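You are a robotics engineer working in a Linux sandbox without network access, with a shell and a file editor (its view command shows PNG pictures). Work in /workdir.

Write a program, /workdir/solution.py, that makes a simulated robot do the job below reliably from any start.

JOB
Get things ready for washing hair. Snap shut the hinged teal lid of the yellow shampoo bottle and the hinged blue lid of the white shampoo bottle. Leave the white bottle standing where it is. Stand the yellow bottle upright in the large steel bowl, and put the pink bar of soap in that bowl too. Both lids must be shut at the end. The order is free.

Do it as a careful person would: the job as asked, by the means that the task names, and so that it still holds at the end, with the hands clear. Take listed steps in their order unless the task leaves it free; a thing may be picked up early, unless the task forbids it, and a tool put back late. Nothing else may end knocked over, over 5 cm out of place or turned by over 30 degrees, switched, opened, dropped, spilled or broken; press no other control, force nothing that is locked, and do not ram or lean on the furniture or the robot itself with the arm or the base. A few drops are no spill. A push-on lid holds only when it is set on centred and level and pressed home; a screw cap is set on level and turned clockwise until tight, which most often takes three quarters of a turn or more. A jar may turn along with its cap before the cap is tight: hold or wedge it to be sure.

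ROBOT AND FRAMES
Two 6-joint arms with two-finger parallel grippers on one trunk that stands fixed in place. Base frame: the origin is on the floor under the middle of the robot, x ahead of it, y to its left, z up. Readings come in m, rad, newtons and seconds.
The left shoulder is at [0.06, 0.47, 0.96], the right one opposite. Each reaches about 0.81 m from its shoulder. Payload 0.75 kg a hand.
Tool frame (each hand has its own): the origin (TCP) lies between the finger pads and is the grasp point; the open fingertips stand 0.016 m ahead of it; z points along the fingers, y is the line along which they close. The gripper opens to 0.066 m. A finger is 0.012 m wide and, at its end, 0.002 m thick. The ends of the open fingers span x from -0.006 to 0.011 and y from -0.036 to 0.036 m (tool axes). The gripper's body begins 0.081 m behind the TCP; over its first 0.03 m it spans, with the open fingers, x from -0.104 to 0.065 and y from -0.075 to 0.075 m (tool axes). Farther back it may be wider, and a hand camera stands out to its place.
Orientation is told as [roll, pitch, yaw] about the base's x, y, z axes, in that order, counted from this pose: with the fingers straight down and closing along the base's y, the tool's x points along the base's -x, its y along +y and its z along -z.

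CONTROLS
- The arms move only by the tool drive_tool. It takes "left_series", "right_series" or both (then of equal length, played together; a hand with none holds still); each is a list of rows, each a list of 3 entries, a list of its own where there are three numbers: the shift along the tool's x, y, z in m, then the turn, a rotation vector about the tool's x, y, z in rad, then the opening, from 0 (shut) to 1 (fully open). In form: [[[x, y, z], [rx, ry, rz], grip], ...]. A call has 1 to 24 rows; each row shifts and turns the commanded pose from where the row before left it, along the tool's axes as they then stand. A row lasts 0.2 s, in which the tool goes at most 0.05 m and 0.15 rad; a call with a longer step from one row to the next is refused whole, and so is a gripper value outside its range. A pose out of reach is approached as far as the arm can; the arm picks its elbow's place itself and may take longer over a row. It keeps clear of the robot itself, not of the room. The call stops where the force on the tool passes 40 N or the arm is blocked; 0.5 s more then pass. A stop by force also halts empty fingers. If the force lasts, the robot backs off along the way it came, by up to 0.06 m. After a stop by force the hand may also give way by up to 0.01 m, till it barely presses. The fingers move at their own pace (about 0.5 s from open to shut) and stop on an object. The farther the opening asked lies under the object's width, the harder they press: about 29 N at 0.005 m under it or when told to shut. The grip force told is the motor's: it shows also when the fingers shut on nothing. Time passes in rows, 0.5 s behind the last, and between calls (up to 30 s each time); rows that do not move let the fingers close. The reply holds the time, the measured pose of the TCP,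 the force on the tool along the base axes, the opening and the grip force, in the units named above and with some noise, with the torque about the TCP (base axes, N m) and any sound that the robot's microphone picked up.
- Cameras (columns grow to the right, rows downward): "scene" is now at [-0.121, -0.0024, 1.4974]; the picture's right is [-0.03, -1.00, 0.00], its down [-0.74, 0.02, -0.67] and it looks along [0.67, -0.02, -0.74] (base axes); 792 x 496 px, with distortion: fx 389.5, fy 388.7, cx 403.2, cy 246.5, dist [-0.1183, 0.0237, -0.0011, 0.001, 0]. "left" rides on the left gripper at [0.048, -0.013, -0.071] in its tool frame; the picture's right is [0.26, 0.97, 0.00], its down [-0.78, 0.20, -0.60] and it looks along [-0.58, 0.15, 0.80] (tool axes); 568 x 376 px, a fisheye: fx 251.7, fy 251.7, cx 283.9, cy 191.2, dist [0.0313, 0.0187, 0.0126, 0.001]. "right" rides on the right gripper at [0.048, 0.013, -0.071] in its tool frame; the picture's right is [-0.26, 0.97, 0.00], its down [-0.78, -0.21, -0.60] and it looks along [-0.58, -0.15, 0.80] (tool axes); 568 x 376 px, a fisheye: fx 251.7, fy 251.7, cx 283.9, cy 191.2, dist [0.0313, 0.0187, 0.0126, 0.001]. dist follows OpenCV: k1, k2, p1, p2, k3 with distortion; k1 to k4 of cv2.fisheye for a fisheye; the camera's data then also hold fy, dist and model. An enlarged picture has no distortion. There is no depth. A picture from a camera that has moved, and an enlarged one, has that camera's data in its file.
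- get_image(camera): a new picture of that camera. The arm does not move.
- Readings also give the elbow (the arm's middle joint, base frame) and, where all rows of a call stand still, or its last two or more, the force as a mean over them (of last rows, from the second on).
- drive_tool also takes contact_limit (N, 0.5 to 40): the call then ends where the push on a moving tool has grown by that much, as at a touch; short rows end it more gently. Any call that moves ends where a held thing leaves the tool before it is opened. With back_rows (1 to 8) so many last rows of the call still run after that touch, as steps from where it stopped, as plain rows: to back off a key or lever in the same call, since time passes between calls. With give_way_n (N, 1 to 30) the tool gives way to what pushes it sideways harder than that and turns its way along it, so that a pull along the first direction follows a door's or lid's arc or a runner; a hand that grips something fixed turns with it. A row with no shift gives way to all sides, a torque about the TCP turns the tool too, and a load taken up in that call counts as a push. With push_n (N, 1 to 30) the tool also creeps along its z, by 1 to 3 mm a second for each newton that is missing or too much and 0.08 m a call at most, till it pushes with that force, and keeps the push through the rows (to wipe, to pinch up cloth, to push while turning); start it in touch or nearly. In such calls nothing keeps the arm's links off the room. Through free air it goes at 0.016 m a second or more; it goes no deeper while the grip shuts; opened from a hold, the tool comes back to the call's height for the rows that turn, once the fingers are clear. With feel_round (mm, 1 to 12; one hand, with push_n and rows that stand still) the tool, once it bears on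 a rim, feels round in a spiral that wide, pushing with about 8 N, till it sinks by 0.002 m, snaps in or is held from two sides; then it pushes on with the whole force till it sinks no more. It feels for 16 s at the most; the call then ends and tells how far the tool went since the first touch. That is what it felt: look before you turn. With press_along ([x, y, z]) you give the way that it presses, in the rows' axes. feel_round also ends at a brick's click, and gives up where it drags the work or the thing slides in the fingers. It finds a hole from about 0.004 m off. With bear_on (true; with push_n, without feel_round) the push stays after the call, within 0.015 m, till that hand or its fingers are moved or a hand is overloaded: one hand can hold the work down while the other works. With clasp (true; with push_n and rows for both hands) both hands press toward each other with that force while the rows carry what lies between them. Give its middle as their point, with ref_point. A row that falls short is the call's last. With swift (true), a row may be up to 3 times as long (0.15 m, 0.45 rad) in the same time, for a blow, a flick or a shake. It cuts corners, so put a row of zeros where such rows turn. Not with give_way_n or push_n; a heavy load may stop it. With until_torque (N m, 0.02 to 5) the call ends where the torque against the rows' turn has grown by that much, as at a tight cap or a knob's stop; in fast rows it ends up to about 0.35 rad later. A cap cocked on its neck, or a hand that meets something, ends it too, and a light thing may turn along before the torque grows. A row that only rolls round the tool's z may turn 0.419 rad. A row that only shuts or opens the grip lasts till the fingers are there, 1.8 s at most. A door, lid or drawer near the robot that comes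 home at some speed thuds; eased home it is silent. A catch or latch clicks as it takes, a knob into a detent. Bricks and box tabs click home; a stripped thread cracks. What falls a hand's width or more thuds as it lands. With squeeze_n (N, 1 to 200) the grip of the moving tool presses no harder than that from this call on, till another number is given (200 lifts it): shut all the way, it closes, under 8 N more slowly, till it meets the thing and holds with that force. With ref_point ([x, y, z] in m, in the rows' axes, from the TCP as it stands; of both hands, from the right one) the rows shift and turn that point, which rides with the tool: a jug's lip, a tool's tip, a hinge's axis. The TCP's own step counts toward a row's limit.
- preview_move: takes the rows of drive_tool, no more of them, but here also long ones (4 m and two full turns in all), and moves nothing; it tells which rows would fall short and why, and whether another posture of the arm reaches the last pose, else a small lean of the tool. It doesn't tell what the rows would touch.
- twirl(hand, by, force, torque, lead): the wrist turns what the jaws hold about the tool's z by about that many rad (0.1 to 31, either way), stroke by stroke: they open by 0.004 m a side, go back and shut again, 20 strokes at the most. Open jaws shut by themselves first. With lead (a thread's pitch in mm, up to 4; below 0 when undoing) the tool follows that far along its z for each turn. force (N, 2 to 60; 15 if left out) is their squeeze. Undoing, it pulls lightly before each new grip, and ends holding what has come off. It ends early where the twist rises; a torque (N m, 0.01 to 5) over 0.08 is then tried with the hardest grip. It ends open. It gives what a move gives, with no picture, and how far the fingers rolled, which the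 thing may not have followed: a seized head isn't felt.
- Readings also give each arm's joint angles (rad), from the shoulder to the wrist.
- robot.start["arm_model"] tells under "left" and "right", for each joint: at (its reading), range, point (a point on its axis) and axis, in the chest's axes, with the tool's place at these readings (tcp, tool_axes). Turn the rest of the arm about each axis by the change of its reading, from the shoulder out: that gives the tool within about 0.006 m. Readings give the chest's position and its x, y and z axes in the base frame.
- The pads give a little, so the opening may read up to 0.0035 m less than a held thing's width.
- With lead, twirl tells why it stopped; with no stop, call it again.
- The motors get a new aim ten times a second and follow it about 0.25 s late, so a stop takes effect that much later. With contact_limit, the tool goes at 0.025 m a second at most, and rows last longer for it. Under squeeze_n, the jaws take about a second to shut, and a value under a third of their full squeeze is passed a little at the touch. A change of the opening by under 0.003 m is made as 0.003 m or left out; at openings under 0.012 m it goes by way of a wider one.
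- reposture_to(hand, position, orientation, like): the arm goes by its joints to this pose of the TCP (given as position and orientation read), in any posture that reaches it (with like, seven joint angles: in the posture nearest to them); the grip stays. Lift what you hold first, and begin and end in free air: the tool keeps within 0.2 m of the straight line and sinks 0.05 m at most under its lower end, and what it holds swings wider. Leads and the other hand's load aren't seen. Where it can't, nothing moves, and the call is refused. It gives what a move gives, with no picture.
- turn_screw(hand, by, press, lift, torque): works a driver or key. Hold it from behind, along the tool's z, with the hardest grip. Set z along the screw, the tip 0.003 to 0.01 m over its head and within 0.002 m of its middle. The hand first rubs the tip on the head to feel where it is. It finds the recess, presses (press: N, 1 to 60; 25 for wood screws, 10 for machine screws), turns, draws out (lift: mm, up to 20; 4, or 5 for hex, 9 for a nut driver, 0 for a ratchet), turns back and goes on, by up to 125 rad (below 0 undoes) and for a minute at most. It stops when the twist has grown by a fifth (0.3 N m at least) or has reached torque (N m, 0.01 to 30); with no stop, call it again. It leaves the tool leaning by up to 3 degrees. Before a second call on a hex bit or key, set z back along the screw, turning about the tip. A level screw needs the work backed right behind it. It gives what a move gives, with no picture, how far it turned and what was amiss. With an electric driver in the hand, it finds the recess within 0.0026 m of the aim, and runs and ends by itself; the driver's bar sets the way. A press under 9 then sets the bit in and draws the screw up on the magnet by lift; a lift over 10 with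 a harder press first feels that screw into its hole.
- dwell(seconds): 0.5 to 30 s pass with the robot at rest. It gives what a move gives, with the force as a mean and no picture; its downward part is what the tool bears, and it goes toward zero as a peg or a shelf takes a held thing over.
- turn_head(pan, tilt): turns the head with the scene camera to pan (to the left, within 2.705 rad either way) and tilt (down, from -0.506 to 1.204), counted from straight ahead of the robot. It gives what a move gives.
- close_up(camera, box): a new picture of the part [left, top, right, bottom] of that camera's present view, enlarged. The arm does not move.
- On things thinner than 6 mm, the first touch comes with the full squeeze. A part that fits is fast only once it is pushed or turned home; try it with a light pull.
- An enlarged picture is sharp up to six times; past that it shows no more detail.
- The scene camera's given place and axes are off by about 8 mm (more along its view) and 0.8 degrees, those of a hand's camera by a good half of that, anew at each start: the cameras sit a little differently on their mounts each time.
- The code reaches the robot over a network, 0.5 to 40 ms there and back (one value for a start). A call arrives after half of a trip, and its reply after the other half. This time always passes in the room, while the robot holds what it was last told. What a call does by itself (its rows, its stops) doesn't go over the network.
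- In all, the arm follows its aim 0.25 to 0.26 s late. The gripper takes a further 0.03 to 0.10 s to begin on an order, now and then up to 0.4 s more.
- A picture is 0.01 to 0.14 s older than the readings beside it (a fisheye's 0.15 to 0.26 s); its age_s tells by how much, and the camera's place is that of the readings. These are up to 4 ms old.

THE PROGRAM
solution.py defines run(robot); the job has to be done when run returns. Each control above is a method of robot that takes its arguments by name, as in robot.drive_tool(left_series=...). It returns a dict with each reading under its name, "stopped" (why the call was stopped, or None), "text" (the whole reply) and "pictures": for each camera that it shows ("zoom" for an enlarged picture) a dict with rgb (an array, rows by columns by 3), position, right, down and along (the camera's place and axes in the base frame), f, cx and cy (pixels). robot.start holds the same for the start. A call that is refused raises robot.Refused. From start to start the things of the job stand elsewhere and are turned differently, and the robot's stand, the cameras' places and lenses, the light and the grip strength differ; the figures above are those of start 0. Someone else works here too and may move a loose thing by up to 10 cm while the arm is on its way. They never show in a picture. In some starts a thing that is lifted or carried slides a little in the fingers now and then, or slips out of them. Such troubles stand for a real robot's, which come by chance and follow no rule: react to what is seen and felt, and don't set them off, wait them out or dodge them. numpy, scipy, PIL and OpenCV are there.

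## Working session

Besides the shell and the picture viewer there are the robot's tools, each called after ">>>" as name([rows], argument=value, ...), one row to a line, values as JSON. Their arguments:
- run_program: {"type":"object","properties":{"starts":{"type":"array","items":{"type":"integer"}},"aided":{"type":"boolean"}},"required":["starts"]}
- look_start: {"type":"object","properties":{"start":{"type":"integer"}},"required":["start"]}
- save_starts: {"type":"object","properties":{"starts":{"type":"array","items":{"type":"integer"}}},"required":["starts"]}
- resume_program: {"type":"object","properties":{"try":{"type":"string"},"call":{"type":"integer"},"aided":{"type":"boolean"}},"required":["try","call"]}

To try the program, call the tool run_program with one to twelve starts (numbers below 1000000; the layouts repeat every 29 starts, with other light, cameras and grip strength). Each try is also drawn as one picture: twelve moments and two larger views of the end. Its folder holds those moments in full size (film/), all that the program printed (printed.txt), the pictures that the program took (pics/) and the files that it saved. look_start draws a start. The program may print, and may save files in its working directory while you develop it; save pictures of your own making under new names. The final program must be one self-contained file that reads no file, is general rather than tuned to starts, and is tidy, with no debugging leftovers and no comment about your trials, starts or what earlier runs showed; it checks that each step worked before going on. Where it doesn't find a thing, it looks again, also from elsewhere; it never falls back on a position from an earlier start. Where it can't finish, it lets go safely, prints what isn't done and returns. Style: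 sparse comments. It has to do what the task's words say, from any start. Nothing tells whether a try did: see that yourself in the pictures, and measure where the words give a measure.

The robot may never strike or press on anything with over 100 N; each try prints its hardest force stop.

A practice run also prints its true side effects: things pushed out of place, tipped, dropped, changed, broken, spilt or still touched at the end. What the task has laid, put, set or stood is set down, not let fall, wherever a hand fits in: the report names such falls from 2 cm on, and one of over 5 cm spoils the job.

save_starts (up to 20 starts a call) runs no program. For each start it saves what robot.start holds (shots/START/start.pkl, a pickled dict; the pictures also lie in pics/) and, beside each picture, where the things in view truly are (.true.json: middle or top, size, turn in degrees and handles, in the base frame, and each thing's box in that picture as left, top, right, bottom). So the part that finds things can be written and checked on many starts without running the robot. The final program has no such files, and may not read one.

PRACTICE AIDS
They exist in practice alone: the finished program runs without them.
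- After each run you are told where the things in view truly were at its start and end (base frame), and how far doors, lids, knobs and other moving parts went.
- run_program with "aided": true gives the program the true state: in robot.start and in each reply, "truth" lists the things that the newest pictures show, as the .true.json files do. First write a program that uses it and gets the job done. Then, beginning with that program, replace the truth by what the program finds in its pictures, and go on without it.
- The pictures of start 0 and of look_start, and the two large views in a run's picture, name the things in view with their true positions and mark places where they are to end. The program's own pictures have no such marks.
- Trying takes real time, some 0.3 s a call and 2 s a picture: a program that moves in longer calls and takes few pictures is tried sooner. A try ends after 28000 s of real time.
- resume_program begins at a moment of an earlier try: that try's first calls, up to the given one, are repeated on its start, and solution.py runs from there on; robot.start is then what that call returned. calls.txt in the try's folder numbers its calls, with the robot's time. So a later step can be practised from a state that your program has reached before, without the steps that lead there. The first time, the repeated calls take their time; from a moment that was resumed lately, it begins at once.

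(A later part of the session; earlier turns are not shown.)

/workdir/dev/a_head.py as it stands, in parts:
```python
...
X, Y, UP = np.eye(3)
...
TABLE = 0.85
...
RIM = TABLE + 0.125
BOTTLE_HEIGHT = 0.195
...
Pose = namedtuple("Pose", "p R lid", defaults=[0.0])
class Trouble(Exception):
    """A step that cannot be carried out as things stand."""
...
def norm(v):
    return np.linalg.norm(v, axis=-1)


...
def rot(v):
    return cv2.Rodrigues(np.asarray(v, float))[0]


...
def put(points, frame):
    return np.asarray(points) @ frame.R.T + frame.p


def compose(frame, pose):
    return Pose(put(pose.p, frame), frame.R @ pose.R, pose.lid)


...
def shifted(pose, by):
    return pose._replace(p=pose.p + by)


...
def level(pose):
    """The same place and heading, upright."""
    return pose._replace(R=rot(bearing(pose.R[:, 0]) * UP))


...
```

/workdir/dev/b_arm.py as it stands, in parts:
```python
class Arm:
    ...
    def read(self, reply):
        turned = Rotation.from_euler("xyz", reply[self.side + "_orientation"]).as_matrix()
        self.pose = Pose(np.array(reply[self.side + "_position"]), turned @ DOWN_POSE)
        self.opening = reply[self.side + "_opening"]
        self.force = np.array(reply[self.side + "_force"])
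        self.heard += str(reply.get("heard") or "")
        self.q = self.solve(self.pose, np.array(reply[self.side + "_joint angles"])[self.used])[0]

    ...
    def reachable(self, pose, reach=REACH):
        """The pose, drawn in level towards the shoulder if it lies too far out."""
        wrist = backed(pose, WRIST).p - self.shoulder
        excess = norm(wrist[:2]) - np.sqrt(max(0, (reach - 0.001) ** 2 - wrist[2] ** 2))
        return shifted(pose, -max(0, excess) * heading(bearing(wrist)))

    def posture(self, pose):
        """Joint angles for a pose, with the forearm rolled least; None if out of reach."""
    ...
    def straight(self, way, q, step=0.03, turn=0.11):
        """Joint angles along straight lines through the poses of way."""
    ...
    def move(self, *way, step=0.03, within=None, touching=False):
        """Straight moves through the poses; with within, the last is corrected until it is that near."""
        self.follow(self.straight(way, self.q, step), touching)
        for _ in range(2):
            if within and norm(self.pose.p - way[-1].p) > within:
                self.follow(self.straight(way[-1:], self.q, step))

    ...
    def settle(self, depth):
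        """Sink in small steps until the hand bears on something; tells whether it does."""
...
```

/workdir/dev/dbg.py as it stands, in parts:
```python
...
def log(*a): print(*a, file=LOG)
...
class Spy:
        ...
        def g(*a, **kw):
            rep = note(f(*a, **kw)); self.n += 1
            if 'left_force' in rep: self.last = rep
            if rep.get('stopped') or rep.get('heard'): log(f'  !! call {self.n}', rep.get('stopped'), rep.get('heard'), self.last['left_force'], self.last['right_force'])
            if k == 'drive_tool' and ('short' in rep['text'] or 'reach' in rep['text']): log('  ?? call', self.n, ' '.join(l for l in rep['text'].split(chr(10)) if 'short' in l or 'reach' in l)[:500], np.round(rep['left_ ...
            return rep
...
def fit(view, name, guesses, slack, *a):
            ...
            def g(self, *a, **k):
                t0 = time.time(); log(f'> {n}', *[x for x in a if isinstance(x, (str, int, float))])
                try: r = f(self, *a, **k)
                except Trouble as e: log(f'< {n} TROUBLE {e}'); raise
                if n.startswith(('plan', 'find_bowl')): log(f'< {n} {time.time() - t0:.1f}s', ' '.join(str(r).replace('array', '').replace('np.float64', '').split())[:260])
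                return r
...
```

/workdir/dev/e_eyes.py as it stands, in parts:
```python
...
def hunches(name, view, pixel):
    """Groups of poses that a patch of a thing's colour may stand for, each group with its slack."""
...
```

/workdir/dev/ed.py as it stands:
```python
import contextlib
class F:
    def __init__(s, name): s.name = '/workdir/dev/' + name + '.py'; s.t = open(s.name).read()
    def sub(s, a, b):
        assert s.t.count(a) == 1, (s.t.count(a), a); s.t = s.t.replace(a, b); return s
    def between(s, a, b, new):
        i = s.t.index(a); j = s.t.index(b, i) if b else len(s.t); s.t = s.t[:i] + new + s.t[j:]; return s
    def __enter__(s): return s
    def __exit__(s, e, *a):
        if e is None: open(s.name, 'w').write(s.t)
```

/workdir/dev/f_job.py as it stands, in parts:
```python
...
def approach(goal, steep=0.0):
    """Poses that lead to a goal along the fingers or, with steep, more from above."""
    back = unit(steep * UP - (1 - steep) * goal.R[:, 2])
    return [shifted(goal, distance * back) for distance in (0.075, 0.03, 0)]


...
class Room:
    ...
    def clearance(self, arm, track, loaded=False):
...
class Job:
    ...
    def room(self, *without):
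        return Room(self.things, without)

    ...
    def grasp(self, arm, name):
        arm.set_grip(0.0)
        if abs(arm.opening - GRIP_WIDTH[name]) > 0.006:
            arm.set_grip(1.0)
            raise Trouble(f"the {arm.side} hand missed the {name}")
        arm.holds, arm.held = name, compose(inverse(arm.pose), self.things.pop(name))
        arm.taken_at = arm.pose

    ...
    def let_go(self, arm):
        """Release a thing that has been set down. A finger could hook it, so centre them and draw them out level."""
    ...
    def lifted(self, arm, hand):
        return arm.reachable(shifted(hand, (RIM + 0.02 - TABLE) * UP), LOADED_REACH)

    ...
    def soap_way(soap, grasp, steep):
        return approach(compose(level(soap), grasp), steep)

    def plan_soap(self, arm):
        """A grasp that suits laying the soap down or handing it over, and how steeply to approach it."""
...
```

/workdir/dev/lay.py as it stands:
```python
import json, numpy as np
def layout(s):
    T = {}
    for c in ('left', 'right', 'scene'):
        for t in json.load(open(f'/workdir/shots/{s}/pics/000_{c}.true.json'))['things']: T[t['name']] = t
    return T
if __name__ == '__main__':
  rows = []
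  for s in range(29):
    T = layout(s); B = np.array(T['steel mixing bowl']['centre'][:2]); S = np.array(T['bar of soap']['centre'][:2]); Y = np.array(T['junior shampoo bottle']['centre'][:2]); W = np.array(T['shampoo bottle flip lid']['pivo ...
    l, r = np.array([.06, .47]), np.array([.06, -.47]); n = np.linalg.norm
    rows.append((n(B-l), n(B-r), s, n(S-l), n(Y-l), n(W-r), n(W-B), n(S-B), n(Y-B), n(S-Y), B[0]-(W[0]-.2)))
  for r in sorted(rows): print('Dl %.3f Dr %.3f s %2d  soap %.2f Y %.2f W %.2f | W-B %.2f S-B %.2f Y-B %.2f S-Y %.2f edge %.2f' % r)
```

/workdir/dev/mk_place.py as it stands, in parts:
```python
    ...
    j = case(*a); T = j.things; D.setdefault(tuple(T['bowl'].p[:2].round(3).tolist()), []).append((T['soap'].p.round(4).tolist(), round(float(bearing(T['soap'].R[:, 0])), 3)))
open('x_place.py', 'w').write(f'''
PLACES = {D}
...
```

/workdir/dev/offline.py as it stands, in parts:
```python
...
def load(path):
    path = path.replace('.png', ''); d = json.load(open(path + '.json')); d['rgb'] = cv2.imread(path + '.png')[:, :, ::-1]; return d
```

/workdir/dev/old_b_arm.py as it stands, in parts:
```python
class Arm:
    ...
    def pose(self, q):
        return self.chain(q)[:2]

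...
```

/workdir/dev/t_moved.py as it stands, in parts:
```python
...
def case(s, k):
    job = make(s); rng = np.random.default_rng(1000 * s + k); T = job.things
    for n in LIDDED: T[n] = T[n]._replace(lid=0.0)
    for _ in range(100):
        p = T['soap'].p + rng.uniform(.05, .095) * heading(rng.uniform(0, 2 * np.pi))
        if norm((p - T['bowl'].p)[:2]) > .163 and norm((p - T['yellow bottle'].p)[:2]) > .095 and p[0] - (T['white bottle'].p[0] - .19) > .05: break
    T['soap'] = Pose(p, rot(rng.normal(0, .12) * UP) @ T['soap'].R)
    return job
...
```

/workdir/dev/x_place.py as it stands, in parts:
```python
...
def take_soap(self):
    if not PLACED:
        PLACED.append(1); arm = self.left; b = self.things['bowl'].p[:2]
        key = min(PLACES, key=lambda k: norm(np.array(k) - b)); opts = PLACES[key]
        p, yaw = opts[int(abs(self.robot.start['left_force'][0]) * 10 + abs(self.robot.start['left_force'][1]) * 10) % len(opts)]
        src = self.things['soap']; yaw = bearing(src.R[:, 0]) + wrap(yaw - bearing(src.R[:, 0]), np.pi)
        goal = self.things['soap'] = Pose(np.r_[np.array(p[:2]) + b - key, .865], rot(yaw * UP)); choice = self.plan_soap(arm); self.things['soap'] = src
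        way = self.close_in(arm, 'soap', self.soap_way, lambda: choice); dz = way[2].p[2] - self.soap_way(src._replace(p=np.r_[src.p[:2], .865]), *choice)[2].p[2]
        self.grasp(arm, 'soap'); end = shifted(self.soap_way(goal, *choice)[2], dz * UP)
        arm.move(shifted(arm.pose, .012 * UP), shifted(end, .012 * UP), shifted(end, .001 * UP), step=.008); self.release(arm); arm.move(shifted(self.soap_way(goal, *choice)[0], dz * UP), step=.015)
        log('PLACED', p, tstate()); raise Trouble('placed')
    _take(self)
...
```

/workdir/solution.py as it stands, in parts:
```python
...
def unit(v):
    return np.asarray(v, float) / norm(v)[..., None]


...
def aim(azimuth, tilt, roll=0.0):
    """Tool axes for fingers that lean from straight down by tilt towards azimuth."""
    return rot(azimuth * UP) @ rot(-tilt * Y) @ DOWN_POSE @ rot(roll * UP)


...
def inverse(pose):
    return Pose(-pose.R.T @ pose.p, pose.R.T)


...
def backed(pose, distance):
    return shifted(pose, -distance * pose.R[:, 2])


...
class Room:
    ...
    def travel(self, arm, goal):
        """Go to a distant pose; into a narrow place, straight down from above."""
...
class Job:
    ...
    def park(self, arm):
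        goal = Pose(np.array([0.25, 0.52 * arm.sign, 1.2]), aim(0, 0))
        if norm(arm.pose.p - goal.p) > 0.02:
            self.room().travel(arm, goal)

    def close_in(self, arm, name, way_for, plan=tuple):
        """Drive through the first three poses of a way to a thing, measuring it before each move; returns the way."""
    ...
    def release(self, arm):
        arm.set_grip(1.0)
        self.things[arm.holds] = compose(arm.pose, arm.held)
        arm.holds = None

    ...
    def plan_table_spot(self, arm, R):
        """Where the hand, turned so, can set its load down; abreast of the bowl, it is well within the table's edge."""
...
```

```bash
cd /workdir/dev; sed -n 98,135p ../runs/048_start290/log.txt | sed 's/err \[[^]]*\] [0-9.]*d F/F/; s/dq.*op/op/; s/  */ /g; s/\[ /[/g' | cut -c1-190; echo; sed -n 181,196p ../runs/048_start225/log.txt | sed 's/  */ /g; s/\[ /[/g' | cut -c1-230; cat t_side2.py; cat t_moved.py; cat offline.py
```

```text
PLACED [0.5434, 0.181, 0.865] 
> take_stock
 #80 l t=98.0 to [0.534 0.205 1.021] F [-3. 1. -9.] q [0.69 0.1 1.69 0.73] op 0.0659 
 #82 l t=104.0 to [0.25 0.52 1.2 ] F [-1. -0. 4.] q [1.52 0.01 2.06 -0.28] op 0.0659 
 fit27 white bottle q=1.00 p [0.572 -0.237 1.045] yaw 7 up [0.6 -0.9] lid 3 moved [-0.2 0.1 -1. ] | err [-8.8 2.6 -0. ] 6.8d lid -0.0 0.1s
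 fit28 soap q=0.96 p [0.55 0.184 0.875] yaw 17 up [-0.3 -6. ] lid 0 moved [1.2 -0.8 8.2] | err [0.1 1.3 10.2] -0.0d lid 0 0.0s
 survey: missing ['yellow bottle'] score 0.57 shift [-0.005 -0.005 -0.001] bowl err [1. 2.] 
 survey: missing ['yellow bottle'] score 0.57 shift [-0.005 -0.005 -0.001] bowl err [1. 2.] 
 survey: missing ['yellow bottle'] score 0.57 shift [-0.005 -0.005 -0.001] bowl err [1. 2.] 
 #93 l t=113.8 to [0.3 0.3 1.15] F [-9. 8. -10.] q [1.45 -0.01 1.85 0.62] op 0.0659 
 survey: missing ['yellow bottle'] score 0.57 shift [-0.005 -0.005 -0.001] bowl err [1. 2.] 
 #95 l t=117.0 to [0.47 0.33 1.15] F [-19. 4. -13.] q [0.99 0.15 1.8 -0.79] op 0.0659 
 fit29 yellow bottle q=0.70 p [0.689 0.349 0.872] yaw 94 up [57.3 0.1] lid 2 moved [-10.8 0.4 -0.1] | err [-23.6 5.8 -21.1] -89.7d lid 0.0 0.2s
 survey: missing [] score 0.57 shift [-0.005 -0.005 -0.001] bowl err [1. 2.] 
 #98 l t=120.6 to [0.25 0.52 1.2 ] F [11. 2. 12.] q [1.48 0. 2.07 -0.28] op 0.0659 
> take_soap
> plan_soap
< plan_soap 2.2s (Pose(p=([0.022, 0.002, 0.009]), R=([[-1. , 0. , 0. ], [0. , 0.961, -0.276], [0. , -0.276, -0.961]]), lid=0.0), 0)
 #99 l t=127.5 to [0.565 0.212 0.956] F [-24. 11. -4.] q [0.94 0.21 1.36 0.68] op 0.0659 
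 fit30 soap q=1.00 p [0.548 0.188 0.864] yaw 12 up [4.7 -6. ] lid 0 moved [-2.6 4.1 -11.3] | err [-2.5 5.5 -1.2] -5.2d lid 0 0.0s
 #101 l t=129.3 to [0.567 0.203 0.902] F [6. -3. 6.] q [1.04 0.24 1.23 0.54] op 0.0659 
 #102 l t=130.4 to [0.567 0.203 0.902] F [-25. 12. -2.] q [1.02 0.24 1.25 0.55] op 0.0659 
 fit31 soap q=1.00 p [0.546 0.186 0.862] yaw 11 up [3.5 -6.9] lid 0 moved [-1.8 -2.1 -1.8] | err [-4.2 3.3 -3. ] -5.9d lid 0 0.0s
 #104 l t=132.0 to [0.567 0.192 0.871] F [-12. 6. 5.] q [1.02 0.25 1.19 0.54] op 0.0659 
> grasp soap
 #105 grip 0.0 0.026 24.4 s[0.546, 0.186, 0.878] y-164 t63
 #106 grip 1.0 0.0652 0.1 s[0.543, 0.194, 0.873] y-172 t32
< grasp TROUBLE the left hand missed the soap
< take_soap TROUBLE the left hand missed the soap
> take_stock
 #107 l t=137.4 to [0.563 0.208 0.944] F [-2. -0. -9.] q [0.97 0.25 1.34 0.54] op 0.0659 s[0.544, 0.204, 0.865] y-180 t11
 #108 l t=142.3 to [0.25 0.52 1.2 ] F [11. 1. 11.] q [1.49 0.01 2.07 -0.27] op 0.0659 
 fit32 white bottle q=1.00 p [0.573 -0.238 1.045] yaw 7 up [0.5 -0.9] lid 3 moved [0.9 -0.3 -0.7] | err [-7.9 2.3 0.3] 6.6d lid -0.0 0.1s
 fit33 soap q=1.00 p [0.549 0.207 0.872] yaw -4 up [-2.3 -2. ] lid 0 moved [3.2 21. 5.3] | err [4.9 3.3 7.3] -3.5d lid 0 0.0s
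 survey: missing ['yellow bottle'] score 0.58 shift [-0.005 -0.005 -0. ] bowl err [3. 2.] 
 survey: missing ['yellow bottle'] score 0.58 shift [-0.005 -0.005 -0. ] bowl err [3. 2.] 
 survey: missing ['yellow bottle'] score 0.58 shift [-0.005 -0.005 -0. ] bowl err [3. 2.] 
 #119 l t=152.2 to [0.3 0.3 1.15] F [-10. 8. -10.] q [1.48 -0.01 1.85 0.62] op 0.0659 

 #149 grip 0.0 0.0514 32.5 s[0.527, 0.011, 1.143] y149 t101
 #150 grip 1.0 0.0659 0.0 s[0.527, 0.011, 1.144] y149 t101
 #151 l t=216.6 to [0.498 0.1 1.138] err [0.3 -0.5 1.9] 0.8d F [19. -10. -0.] q [1.54 1.76 1.01 -0.35] dq 0.01 op 0.0659 s[0.526, 0.011, 1.145] y149 t101
 #152 l t=221.3 to [0.25 0.52 1.2 ] err [-2.3 1.7 0.7] 0.7d F [2. -1. -9.] q [1.5 0.01 2.06 -0.27] dq 0.02 op 0.0659 s[0.526, 0.011, 1.147] y149 t100
 fit49 soap q=0.95 p [0.533 0.006 1.154] yaw -31 up [28.7 49.4] lid 0 moved [-2. 2.2 1.5] | err [6.7 -4.6 7. ] 0.2d lid 0 0.0s
> lay_soap
 ?? call 154 right hand out of reach, approached as far as the arm can: row 9 (row 9: the arm can't take that pose from this posture; short by 0.008 m and 0.07 rad) [-0.28 -0.43 0. 1.5 0.01 2.06 -0.27] [0.57 0.62 0. 0.91 -1.14 -0.
< lay_soap TROUBLE the right arm did not get there: it fell short
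< deliver_soap TROUBLE the right arm did not get there: it fell short
< take_soap TROUBLE the right arm did not get there: it fell short
> take_stock
 fit50 yellow bottle q=0.99 p [0.573 0.259 1.045] yaw 46 up [0.7 0.2] lid 4 moved [0.2 0.1 -0.9] | err [3.8 -0.5 0.1] 0.5d lid -0.0 0.1s
 survey: missing ['white bottle'] score 0.69 shift [0.003 0.011 -0.002] bowl err [2. -0.] s[0.664, -0.054, 1.201] y103 t101
> deliver_soap
> lay_soap
 #158 r t=228.5 to [0.532 -0.122 1.029] err [-1.7 6.5 4. ] 0.8d F [-25. -19. -12.] q [0.66 0.01 1.49 0.01] dq 0.04 op 0.0522 s[0.543, -0.103, 1.026] y41 t178
from t_moved import *
def two(a):
    job = case(*a); arm = job.left
    try: g, steep = job.plan_soap(arm)
    except Trouble: return f'{a} NONE'
    way = job.soap_way(job.things['soap'], g, steep); gap = job.room('soap').clearance(arm, arm.straight(way[1:], arm.posture(way[0])))
    arm.held = inverse(g); alone = job.plan_lay(arm, arm.held)[0]; meet = job.plan_meeting(arm, job.right)[0] if job.plan_takeover(job.right)[0] + HANDOVER_COST < alone else None
    return f'{a} tilt {np.degrees(np.arcsin(-g.R[2, 0])):.0f} lean {np.degrees(np.arcsin(g.R[2, 1])):.0f} x {g.p[0]:.3f} gap {gap:.3f} alone {alone:.1f} meet {meet and round(meet, 1)}'
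for r in Pool(2).map(two, pickle.load(open('bad.pkl', 'rb'))): print(r)
from offline import *
from multiprocessing import Pool
def case(s, k):
    job = make(s); rng = np.random.default_rng(1000 * s + k); T = job.things
    for n in LIDDED: T[n] = T[n]._replace(lid=0.0)
    for _ in range(100):
        p = T['soap'].p + rng.uniform(.05, .095) * heading(rng.uniform(0, 2 * np.pi))
        if norm((p - T['bowl'].p)[:2]) > .163 and norm((p - T['yellow bottle'].p)[:2]) > .095 and p[0] - (T['white bottle'].p[0] - .19) > .05: break
    T['soap'] = Pose(p, rot(rng.normal(0, .12) * UP) @ T['soap'].R)
    return job
def one(a):
    job = case(*a); T = job.things; p = T['soap'].p
    try: job.plan_soap(job.nearer_arm('soap')); ok = True
    except Trouble: ok = False
    return a, ok, round(norm((p - T['bowl'].p)[:2]), 3), round(norm((p - T['yellow bottle'].p)[:2]), 3), round(np.degrees(wrap(bearing(T['soap'].R[:, 0]) - bearing(p - T['bowl'].p), np.pi))), round(norm((p - job.left.shoulder)[:2]), 3)
if __name__ == '__main__':
    R = Pool(2).map(one, [(s, k) for s in range(29) for k in range(int(sys.argv[1]))])
    bad = [r for r in R if not r[1]]; print(len(bad), 'of', len(R))
    for r in bad: print(r)
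    pickle.dump([r[0] for r in bad], open('/tmp/bad.pkl', 'wb'))
import sys, pickle, time, types
sys.path.insert(0, '/workdir/dev')
for f in ('a_head', 'c_view', 'd_shapes', 'b_arm', 'e_eyes', 'f_job'): exec(open(f'/workdir/dev/{f}.py').read())
from lay import layout
np.set_printoptions(precision=3, suppress=True, linewidth=220)
def make(s):
    st = pickle.load(open(f'/workdir/shots/{s}/start.pkl', 'rb')); st['pictures'] = {}
    job = Job(types.SimpleNamespace(start=st)); T = layout(s)
    Yb, S = T['junior shampoo bottle'], T['bar of soap']
    job.things.update({'bowl': Pose(np.r_[T['steel mixing bowl']['centre'][:2], RIM], np.eye(3)),
        'white bottle': Pose(np.array(T['shampoo bottle flip lid']['pivot']) + [.021, 0, -.001], np.eye(3), 1.75),
        'yellow bottle': Pose(np.r_[Yb['centre'][:2], 1.045], rot(np.radians(Yb['yaw'] - 90) * UP), 1.92),
        'soap': Pose(np.array(S['centre']), rot(np.radians(S['yaw']) * UP))})
    return job
import json, glob
def load(path):
    path = path.replace('.png', ''); d = json.load(open(path + '.json')); d['rgb'] = cv2.imread(path + '.png')[:, :, ::-1]; return d
```

```bash
cd /workdir/dev; cat > /tmp/e.py <<'EOF'
from ed import F
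with F('f_job') as f:
    f.sub('''    def soap_way(soap, grasp, steep):
        return approach(compose(level(soap), grasp), steep)
''', '''    def soap_way(soap, grasp, aslant, steep):
        """Poses that bring the open fingers round the soap.

        In a tight place the hand leans aside. Shutting it so would roll the soap over, so it first draws that clear.
        """
        leaning = compose(level(soap), Pose(0.011 * abs(aslant) * UP, rot(aslant * X)))
        clear = compose(level(soap), Pose(-DRAG * aslant * Y, np.eye(3)))
        return approach(compose(leaning, grasp), steep) + [compose(clear, grasp)]
''')
    f.sub('''                choice = compose(Pose(0.011 * abs(aslant) * UP, rot(turn * UP) @ rot(aslant * X)), grasp), steep
''', '''                choice = compose(Pose(0, rot(turn * UP)), grasp), aslant, steep
''')
    f.sub('''        self.grasp(arm, "soap")
        arm.move(arm.reachable(way[0]), step=0.015)
''', '''        drag = (way[3].p - way[2].p) * [1, 1, 0]
        if norm(drag) > 0.005:
            arm.move(way[3], step=0.005, within=0.003)
            self.things["soap"] = shifted(self.things["soap"], drag)
        self.grasp(arm, "soap")
        arm.move(arm.reachable(way[0]), step=0.015)
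''')
EOF
PYTHONPATH=. python /tmp/e.py
cat > t_side2.py <<'EOF'
from t_moved import *
import offline
def two(b):
    a, k = b; offline.DRAG = k
    job = case(*a); arm = job.left
    try: g, aslant, steep = job.plan_soap(arm)
    except Trouble: return 'NONE'
    way = job.soap_way(job.things['soap'], g, aslant, steep); gap = job.room('soap').clearance(arm, arm.straight(way[1:] + way[:1], arm.posture(way[0])))
    return f't{np.degrees(np.arcsin(-g.R[2, 0])):3.0f} l{np.degrees(aslant):3.0f} gap {gap:.3f}'
bad = pickle.load(open('bad.pkl', 'rb')); ks = [float(x) for x in sys.argv[1:]]
R = Pool(2).map(two, [(a, k) for a in bad for k in ks])
for i, a in enumerate(bad): print(a, *[f'{r:24}' for r in R[i * len(ks):(i + 1) * len(ks)]])
EOF
time python t_side2.py 0.1 0.14 0.19
```

```text
(0, 0) t -0 l  8 gap 0.004      t -0 l  8 gap 0.003      t  7 l  8 gap 0.002     
(0, 2) t 45 l 16 gap 0.008      t 30 l 16 gap 0.003      t 30 l 16 gap 0.003     
(0, 4) t 38 l 16 gap 0.003      t 30 l 16 gap 0.003      t 30 l 16 gap 0.003     
(0, 6) t 30 l 16 gap 0.009      t 30 l 16 gap 0.009      t 30 l 16 gap 0.009     
(0, 7) t -0 l  8 gap 0.003      t -0 l  8 gap 0.003      t -0 l  8 gap 0.003     
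(0, 9) t -0 l  8 gap 0.004      t -0 l  8 gap 0.004      t -0 l  8 gap 0.004     
(9, 1) t 45 l 16 gap 0.006      t 45 l 16 gap 0.006      t 30 l 16 gap 0.004     
(9, 8) t  7 l  8 gap 0.001      t 45 l 16 gap 0.005      t 30 l 16 gap 0.003     
(12, 6) t -0 l-16 gap 0.005      t  7 l-16 gap 0.018      t -0 l-16 gap 0.019     
(14, 4) t  7 l 16 gap 0.022      t  7 l 16 gap 0.023      t  7 l 16 gap 0.023     
(15, 2) t -7 l 16 gap 0.002      t -7 l 16 gap 0.003      t -0 l 16 gap 0.003     
(15, 3) t -0 l 16 gap 0.003      t -0 l 16 gap 0.004      t -0 l 16 gap 0.002     
(15, 6) t 30 l  0 gap 0.004      t 30 l  0 gap 0.004      t 30 l  0 gap 0.004     
(19, 5) t 15 l -8 gap 0.013      t 15 l -8 gap 0.013      t 15 l -8 gap 0.013     
(22, 0) t 15 l  8 gap 0.027      t 15 l  8 gap 0.030      t 22 l  8 gap 0.025     
(22, 3) t 15 l 16 gap 0.022      t 15 l 16 gap 0.023      t 15 l 16 gap 0.024     
(22, 4) t -0 l  8 gap 0.019      t -0 l  8 gap 0.019      t -0 l  8 gap 0.019     
(22, 5) t -0 l 16 gap 0.027      t -0 l 16 gap 0.028      t -0 l 16 gap 0.028     
(22, 7) t 22 l  8 gap 0.012      t 15 l  8 gap 0.020      t 15 l  8 gap 0.022     
(26, 1) t 22 l  8 gap 0.007      t 15 l  8 gap 0.007      t 15 l  8 gap 0.007     
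(26, 2) t  7 l  8 gap 0.008      t  7 l  8 gap 0.008      t  7 l  8 gap 0.008     
(28, 2) NONE                     NONE                     NONE                    
(28, 3) NONE                     NONE                     NONE                    
(28, 4) NONE                     NONE                     t 22 l 16 gap 0.007     
(28, 6) t 15 l 16 gap 0.023      t 15 l 16 gap 0.024      t 15 l 16 gap 0.024     
(28, 7) NONE                     NONE                     NONE                    
(28, 8) NONE                     NONE                     NONE                    
real	2m13.757s
user	4m20.651s
sys	0m0.171s
```

```bash
cd /workdir/dev; cat > /tmp/e.py <<'EOF'
from ed import F
with F('f_job') as f:
    f.sub('''        """Poses that bring the open fingers round the soap.

        In a tight place the hand leans aside. Shutting it so would roll the soap over, so it first draws that clear.
        """
        leaning = compose(level(soap), Pose(0.011 * abs(aslant) * UP, rot(aslant * X)))
        clear = compose(level(soap), Pose(-DRAG * aslant * Y, np.eye(3)))
        return approach(compose(leaning, grasp), steep) + [compose(clear, grasp)]
''', '''        """Poses that bring the open fingers round the soap, draw it clear and lift it.

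        In a tight place the hand has to lean aside; shutting it so would roll the soap over.
        """
        leaning = compose(level(soap), Pose(0.011 * abs(aslant) * UP, rot(aslant * X)))
        clear = compose(level(soap), Pose(-0.19 * aslant * Y, np.eye(3)))
        return approach(compose(leaning, grasp), steep) + approach(compose(clear, grasp), steep)[::-2]
''')
    f.sub("np.radians([0, -8, 8, -16, 16])", "np.radians([0, -8, 8, -16, 16, -24, 24])")
    f.sub('''        self.grasp(arm, "soap")
        arm.move(arm.reachable(way[0]), step=0.015)
''', '''        self.grasp(arm, "soap")
        arm.move(arm.reachable(way[4]), step=0.015)
''')
    f.sub('''            arm.move(way[3], step=0.005, within=0.003)
''', '''            arm.move(arm.reachable(way[3]), step=0.005, within=0.003)
''')
EOF
PYTHONPATH=. python /tmp/e.py
sed -i 's/way\[1:\] + way\[:1\]/way[1:]/' t_side2.py
time python t_side2.py 0
```

```text
(0, 0) t  7 l  8 gap 0.002     
(0, 2) t 30 l 16 gap 0.003     
(0, 4) t 30 l 16 gap 0.003     
(0, 6) t 30 l 16 gap 0.009     
(0, 7) t -0 l  8 gap 0.003     
(0, 9) t  7 l  8 gap 0.005     
(9, 1) t 30 l 16 gap 0.004     
(9, 8) t 30 l 16 gap 0.003     
(12, 6) t  7 l-16 gap 0.010     
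(14, 4) t  7 l 16 gap 0.023     
(15, 2) t 15 l 24 gap 0.010     
(15, 3) t 15 l 24 gap 0.012     
(15, 6) t 30 l  0 gap 0.004     
(19, 5) t 15 l -8 gap 0.013     
(22, 0) t 15 l  8 gap 0.032     
(22, 3) t 15 l 16 gap 0.025     
(22, 4) t  7 l  8 gap 0.024     
(22, 5) t -0 l 16 gap 0.028     
(22, 7) t 22 l  8 gap 0.013     
(26, 1) t 15 l  8 gap 0.007     
(26, 2) t  7 l  8 gap 0.008     
(28, 2) NONE                    
(28, 3) t 15 l 24 gap 0.005     
(28, 4) t 30 l 24 gap 0.004     
(28, 6) t 15 l 16 gap 0.024     
(28, 7) t 22 l 24 gap 0.003     
(28, 8) NONE                    
real	1m21.886s
user	2m36.775s
sys	0m0.099s
```

```bash
cd /workdir/dev; cat > an_fall.py <<'EOF'
import glob, re, sys
import numpy as np
for d in sorted(glob.glob('/workdir/runs/0[34]*')):
    try: L = open(d + '/log.txt').read().split('\n')
    except OSError: continue
    grp = []
    for l in L:
        m = re.match(r'  fit(\d+) yellow bottle q=([\d.]+) p \[(.*?)\].*up \[(.*?)\].*?(?:err \[(.*?)\])?(?: \S+d lid \S+)? [\d.]+s$', l)
        if m: grp.append((int(m[1]), float(m[2]), np.hypot(*map(float, m[4].split())), np.linalg.norm([float(x) for x in m[5].split()]) if m[5] else -1))
        elif 'survey' in l:
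            if len(grp) > 1 and any(g[2] > 20 for g in grp): print(d[14:], ' | '.join(f'{n}: q{q:.2f} up{u:.0f} e{e:.0f}' for n, q, u, e in grp))
            grp = []
        elif l.startswith(('>', '  #')): grp = []
EOF
python an_fall.py | cut -c1-170 | tail -70
```

```text
030_start145 2: q0.83 up4 e5 | 3: q0.26 up57 e255 | 4: q0.82 up4 e5
030_start146 2: q0.63 up0 e16 | 3: q0.53 up35 e103
031_start147 35: q0.69 up0 e5 | 36: q0.68 up1 e10 | 37: q0.51 up57 e283 | 38: q0.71 up45 e164
031_start147 41: q0.79 up1 e9 | 42: q0.50 up57 e289 | 43: q0.72 up25 e62
031_start147 46: q0.66 up1 e9 | 47: q0.76 up0 e11 | 48: q0.50 up57 e297 | 49: q0.62 up30 e103
032_start157 20: q0.54 up14 e10 | 21: q0.85 up2 e4 | 22: q0.32 up57 e300 | 23: q0.86 up5 e20
032_start157 28: q0.55 up13 e7 | 29: q0.84 up2 e4 | 30: q0.31 up57 e299 | 31: q0.86 up5 e20
032_start157 36: q0.59 up13 e7 | 37: q0.84 up2 e4 | 38: q0.32 up57 e300 | 39: q0.85 up5 e20
032_start157 44: q0.58 up13 e7 | 45: q0.84 up2 e4 | 46: q0.34 up57 e300 | 47: q0.87 up5 e20
032_start157 61: q0.84 up2 e5 | 62: q0.84 up2 e5 | 63: q0.35 up57 e300 | 64: q0.84 up5 e21
033_start161 2: q0.80 up0 e4 | 3: q0.25 up57 e320 | 4: q0.77 up1 e7
033_start161 13: q0.84 up1 e5 | 14: q0.84 up1 e5 | 15: q0.22 up57 e313 | 16: q0.76 up1 e8
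034_start164 41: q0.33 up1 e48 | 42: q0.46 up57 e258 | 43: q0.97 up37 e16
034_start164 71: q0.41 up1 e105 | 72: q0.49 up57 e159 | 73: q0.97 up46 e29
034_start164 89: q0.51 up0 e106 | 90: q0.55 up57 e125 | 91: q0.83 up54 e18
034_start164 102: q0.69 up1 e99 | 103: q0.52 up57 e138 | 104: q0.73 up44 e84 | 105: q0.95 up47 e28
034_start164 116: q0.57 up1 e102 | 117: q0.47 up57 e148 | 118: q0.64 up21 e106 | 119: q0.99 up47 e26
034_start165 2: q0.82 up1 e7 | 3: q0.23 up57 e285 | 4: q0.91 up1 e7
034_start169 42: q0.83 up2 e7 | 43: q0.83 up1 e8 | 44: q0.39 up57 e295 | 45: q0.85 up5 e3 | 46: q0.85 up5 e3
034_start173 43: q0.76 up1 e3 | 44: q0.76 up1 e3 | 45: q0.58 up25 e97
034_start173 54: q0.75 up1 e3 | 55: q0.75 up1 e3 | 56: q0.62 up41 e97
034_start173 65: q0.73 up1 e4 | 66: q0.67 up1 e5 | 67: q0.62 up39 e98
039_start164 2: q0.40 up2 e44 | 3: q0.47 up57 e259 | 4: q0.98 up36 e19
039_start164 27: q0.35 up1 e100 | 28: q0.57 up57 e161 | 29: q0.83 up53 e31
039_start164 33: q0.25 up1 e105 | 34: q0.59 up57 e161 | 35: q0.81 up53 e29
039_start164 39: q0.24 up1 e106 | 40: q0.58 up57 e162 | 41: q0.80 up53 e30
039_start164 45: q0.34 up0 e105 | 46: q0.58 up57 e162 | 47: q0.82 up53 e29
039_start164 51: q0.21 up0 e107 | 52: q0.58 up57 e160 | 53: q0.81 up53 e30
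040_start164 2: q0.43 up1 e41 | 3: q0.47 up57 e260 | 4: q0.97 up37 e19
041_start164 2: q0.42 up2 e41 | 3: q0.47 up57 e260 | 4: q0.97 up37 e19
042_start126 38: q0.30 up1 e243 | 39: q1.00 up57 e31
042_start126 46: q0.23 up1 e247 | 47: q0.99 up57 e31
042_start126 54: q0.21 up1 e254 | 55: q0.99 up57 e31
042_start201 47: q0.78 up2 e2 | 48: q0.79 up2 e7 | 49: q0.41 up57 e295 | 50: q0.78 up55 e19
045_start203 52: q0.84 up1 e10 | 53: q0.75 up1 e6 | 54: q0.44 up57 e290 | 55: q0.73 up11 e28
048_start232 27: q0.41 up0 e265 | 28: q0.72 up57 e26 | 29: q0.69 up54 e132
048_start232 38: q0.72 up57 e26 | 39: q0.72 up57 e26 | 40: q0.68 up54 e137
048_start232 47: q0.43 up3 e281 | 48: q0.74 up57 e26 | 49: q0.69 up54 e134
048_start232 57: q0.43 up3 e281 | 58: q0.73 up57 e27 | 59: q0.74 up57 e26 | 60: q0.70 up54 e132
048_start232 89: q0.85 up1 e3 | 90: q0.85 up1 e8 | 91: q0.40 up57 e300 | 92: q0.86 up51 e29
048_start261 28: q0.46 up2 e287 | 29: q0.71 up57 e26 | 30: q0.71 up54 e206
048_start261 36: q0.38 up1 e272 | 37: q0.72 up57 e27 | 38: q0.72 up57 e27 | 39: q0.70 up54 e214
048_start261 48: q0.50 up3 e300 | 49: q0.73 up57 e26 | 50: q0.73 up57 e26 | 51: q0.71 up54 e214
048_start290 34: q0.77 up57 e49 | 35: q0.76 up57 e49
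```

```bash
cd /workdir/dev; cat > /tmp/e.py <<'EOF'
from ed import F
with F('e_eyes') as f:
    f.sub('''may stand for, each group with its slack."""''', '''may stand for, each with its slack and its handicap."""''')
    f.sub("[0.03, 0.03, 0.004, 0.1, 0.1, 1, 0.01])\n", "[0.03, 0.03, 0.004, 0.1, 0.1, 1, 0.01]), 0\n")
    f.sub("[0.03, 0.03, 0.004, 0.03, 0.015, 1, 0.5])\n", "[0.03, 0.03, 0.004, 0.03, 0.015, 1, 0.5]), 0\n")
    f.sub('''    # It may lie on the table or lean on the bowl.
    for cap_height, body_heights, spread in ((0.022, [0.022], 0.003), (0.16, [0.05, 0.11], 0.02)):
''', '''    # It may lie on the table or lean on the bowl; leaning along the line of sight, it looks much as if it stood.
    for cap_height, body_heights, spread, handicap in ((0.022, [0.022], 0.003, 0.05), (0.16, [0.05, 0.11], 0.02, 0.15)):
''')
    f.sub("10 * spread, 10 * spread, 0.3, 0.5])\n", "10 * spread, 10 * spread, 0.3, 0.5]), handicap\n")
    f.sub("for guesses, slack in hunches(", "for guesses, slack, handicap in hunches(")
    f.sub('''                    if quality > 0.85:
                        return pose
                    fits.append((pose, quality))
''', '''                    if quality - handicap > 0.85:
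                        return pose
                    fits.append((pose, quality - handicap))
''')
with F('f_job') as f:
    f.sub('''        inside = "bowl" in self.things and norm((way[-1].p - self.things["bowl"].p)[:2]) < 0.13
        rise = RIM + 0.02 - TABLE if inside else 0.02
''', '''        foot = put(-BOTTLE_HEIGHT * UP, bottle)
        inside = "bowl" in self.things and min(norm((p - self.things["bowl"].p)[:2]) for p in (foot, way[-1].p)) < 0.14
        rise = RIM + 0.02 - TABLE if inside else 0.02
''')
    f.sub('''        arm.taken_at = way[-1]
''', '''        arm.taken_at = None
''')
    f.sub('''            arm.move(self.lifted(arm, arm.taken_at), shifted(arm.taken_at, 0.02 * UP), step=0.015)
        arm.settle(0.05)
        self.let_go(arm)
''', '''            arm.move(self.lifted(arm, arm.taken_at), shifted(arm.taken_at, 0.02 * UP), step=0.015)
        if not arm.settle(0.05):
            raise Trouble("the yellow bottle does not come down on the table")
        self.let_go(arm)
''')
EOF
PYTHONPATH=. python /tmp/e.py; grep -n "def right_bottle" -A28 f_job.py; grep -n "taken_at" f_job.py
```

```text
532:    def right_bottle(self):
533-        """Stand the fallen bottle up on the table."""
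534-        arm, *plan = self.plan_righting()
535-        self.close_in(arm, "yellow bottle", lambda bottle: approach(self.righting_way(arm, bottle, *plan)[0]))
536-        bottle = self.things["yellow bottle"]
537-        way = self.righting_way(arm, bottle, *plan)
538-        self.grasp(arm, "yellow bottle")
539-        arm.taken_at = None
540-        arm.held = compose(inverse(way[-1]), self.righting(bottle, 1)._replace(p=put(PAD, way[-1]) + 0.004 * UP))
541-        foot = put(-BOTTLE_HEIGHT * UP, bottle)
542-        inside = "bowl" in self.things and min(norm((p - self.things["bowl"].p)[:2]) for p in (foot, way[-1].p)) < 0.14
543-        rise = RIM + 0.02 - TABLE if inside else 0.02
544-        arm.move(*way[1:], arm.reachable(shifted(way[-1], rise * UP), LOADED_REACH), step=0.012)
545-        self.check_hold(arm)
546-        for _ in range(2):
547-            self.eyes.measure_load(arm, 0, 0.3)
548-            arm.move(arm.reachable(compose(level(compose(arm.pose, arm.held)), inverse(arm.held))), step=0.01)
549-        if inside:
550-            arm.taken_at = self.plan_table_spot(arm, arm.pose.R)
551-            arm.move(self.lifted(arm, arm.taken_at), shifted(arm.taken_at, 0.02 * UP), step=0.015)
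552-        if not arm.settle(0.05):
553-            raise Trouble("the yellow bottle does not come down on the table")
554-        self.let_go(arm)
555-
556-    # The whole job
557-
558-    def withdraw(self, arm):
559-        """Bring a hand into free air after a step has ended or broken off."""
560-        if arm.holds and arm.opening < 0.025:
230:        arm.taken_at = arm.pose
359:        taker.taken_at = None
460:        arm.move(arm.reachable(shifted(arm.taken_at, 0.02 * UP)), step=0.008)
466:        arm.move(self.lifted(arm, arm.taken_at), step=0.015)
539:        arm.taken_at = None
550:            arm.taken_at = self.plan_table_spot(arm, arm.pose.R)
551:            arm.move(self.lifted(arm, arm.taken_at), shifted(arm.taken_at, 0.02 * UP), step=0.015)
614:        place = arm.taken_at or self.plan_table_spot(arm, aim(0, 0.4))
```

```bash
cd /workdir/dev; cat > /tmp/e.py <<'EOF'
from ed import F
with F('f_job') as f:
    f.sub('''        arm.taken_at = None
        arm.held = compose(inverse(way[-1])''', '''        arm.held = compose(inverse(way[-1])''')
    f.sub('''        foot = put(-BOTTLE_HEIGHT * UP, bottle)
        inside = "bowl" in self.things and min(norm((p - self.things["bowl"].p)[:2]) for p in (foot, way[-1].p)) < 0.14
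''', '''        inside = "bowl" in self.things and norm((way[-1].p - self.things["bowl"].p)[:2]) < 0.13
        arm.taken_at = None if inside else way[-1]
''')
    f.sub("self.plan_table_spot(arm, aim(0, 0.4))", 'self.plan_table_spot(arm, aim(0, 0.4) if arm.holds == "soap" else arm.pose.R)')
EOF
PYTHONPATH=. python /tmp/e.py
python - <<'EOF'
s = open('x_place.py').read()
a = s.index("        goal = self.things['soap']"); b = s.index("        log('PLACED'")
s = s[:a] + '''        goal = Pose(np.r_[np.array(p[:2]) + b - key, .865], rot(yaw * UP))
        choice = self.plan_soap(arm); way = self.close_in(arm, 'soap', self.soap_way, lambda: choice); src = self.things['soap']
        dz = way[3].p[2] - self.soap_way(src._replace(p=np.r_[src.p[:2], .865]), *choice)[3].p[2]
        if choice[1]: arm.move(way[3], step=.005)
        self.things['soap'] = goal; there = self.plan_soap(arm); self.things['soap'] = src
        # hold the soap clear of the obstacle, then shove it in with the open fingers
        w = [shifted(x, dz * UP) for x in self.soap_way(goal, *there)]
        self.grasp(arm, 'soap'); end = compose(compose(w[3], inverse(there[0])), choice[0])
        arm.move(shifted(arm.pose, .012 * UP), shifted(end, .012 * UP), shifted(end, .001 * UP), step=.008); self.release(arm)
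        arm.move(backed(end, .07), step=.015); self.things['soap'] = compose(w[3], inverse(there[0])); self.park(arm)
        self.room().travel(arm, w[4]); arm.move(w[3], step=.012, within=.003); arm.move(w[2], step=.005); arm.move(shifted(w[2], .005 * unit((w[2].p - w[3].p) * [1, 1, 0] + 1e-6)), w[2], step=.005); arm.move(w[0], step=.012); self.things['soap'] = goal
''' + s[b:]
open('x_place.py', 'w').write(s)
EOF
./build.sh dbg; cat x_place.py >> ../solution.py; python -c "import ast; ast.parse(open('../solution.py').read())"; cat build.sh
```

```text
#!/bin/sh
# build.sh [dbg [table]]
cd /workdir/dev
cat a_head.py c_view.py d_shapes.py b_arm.py e_eyes.py f_job.py g_run.py > ../solution.py
[ "$1" = dbg ] && sed "s/@DROP@/$2/" dbg.py >> ../solution.py
python -c "import ast;ast.parse(open('/workdir/solution.py').read())"
```

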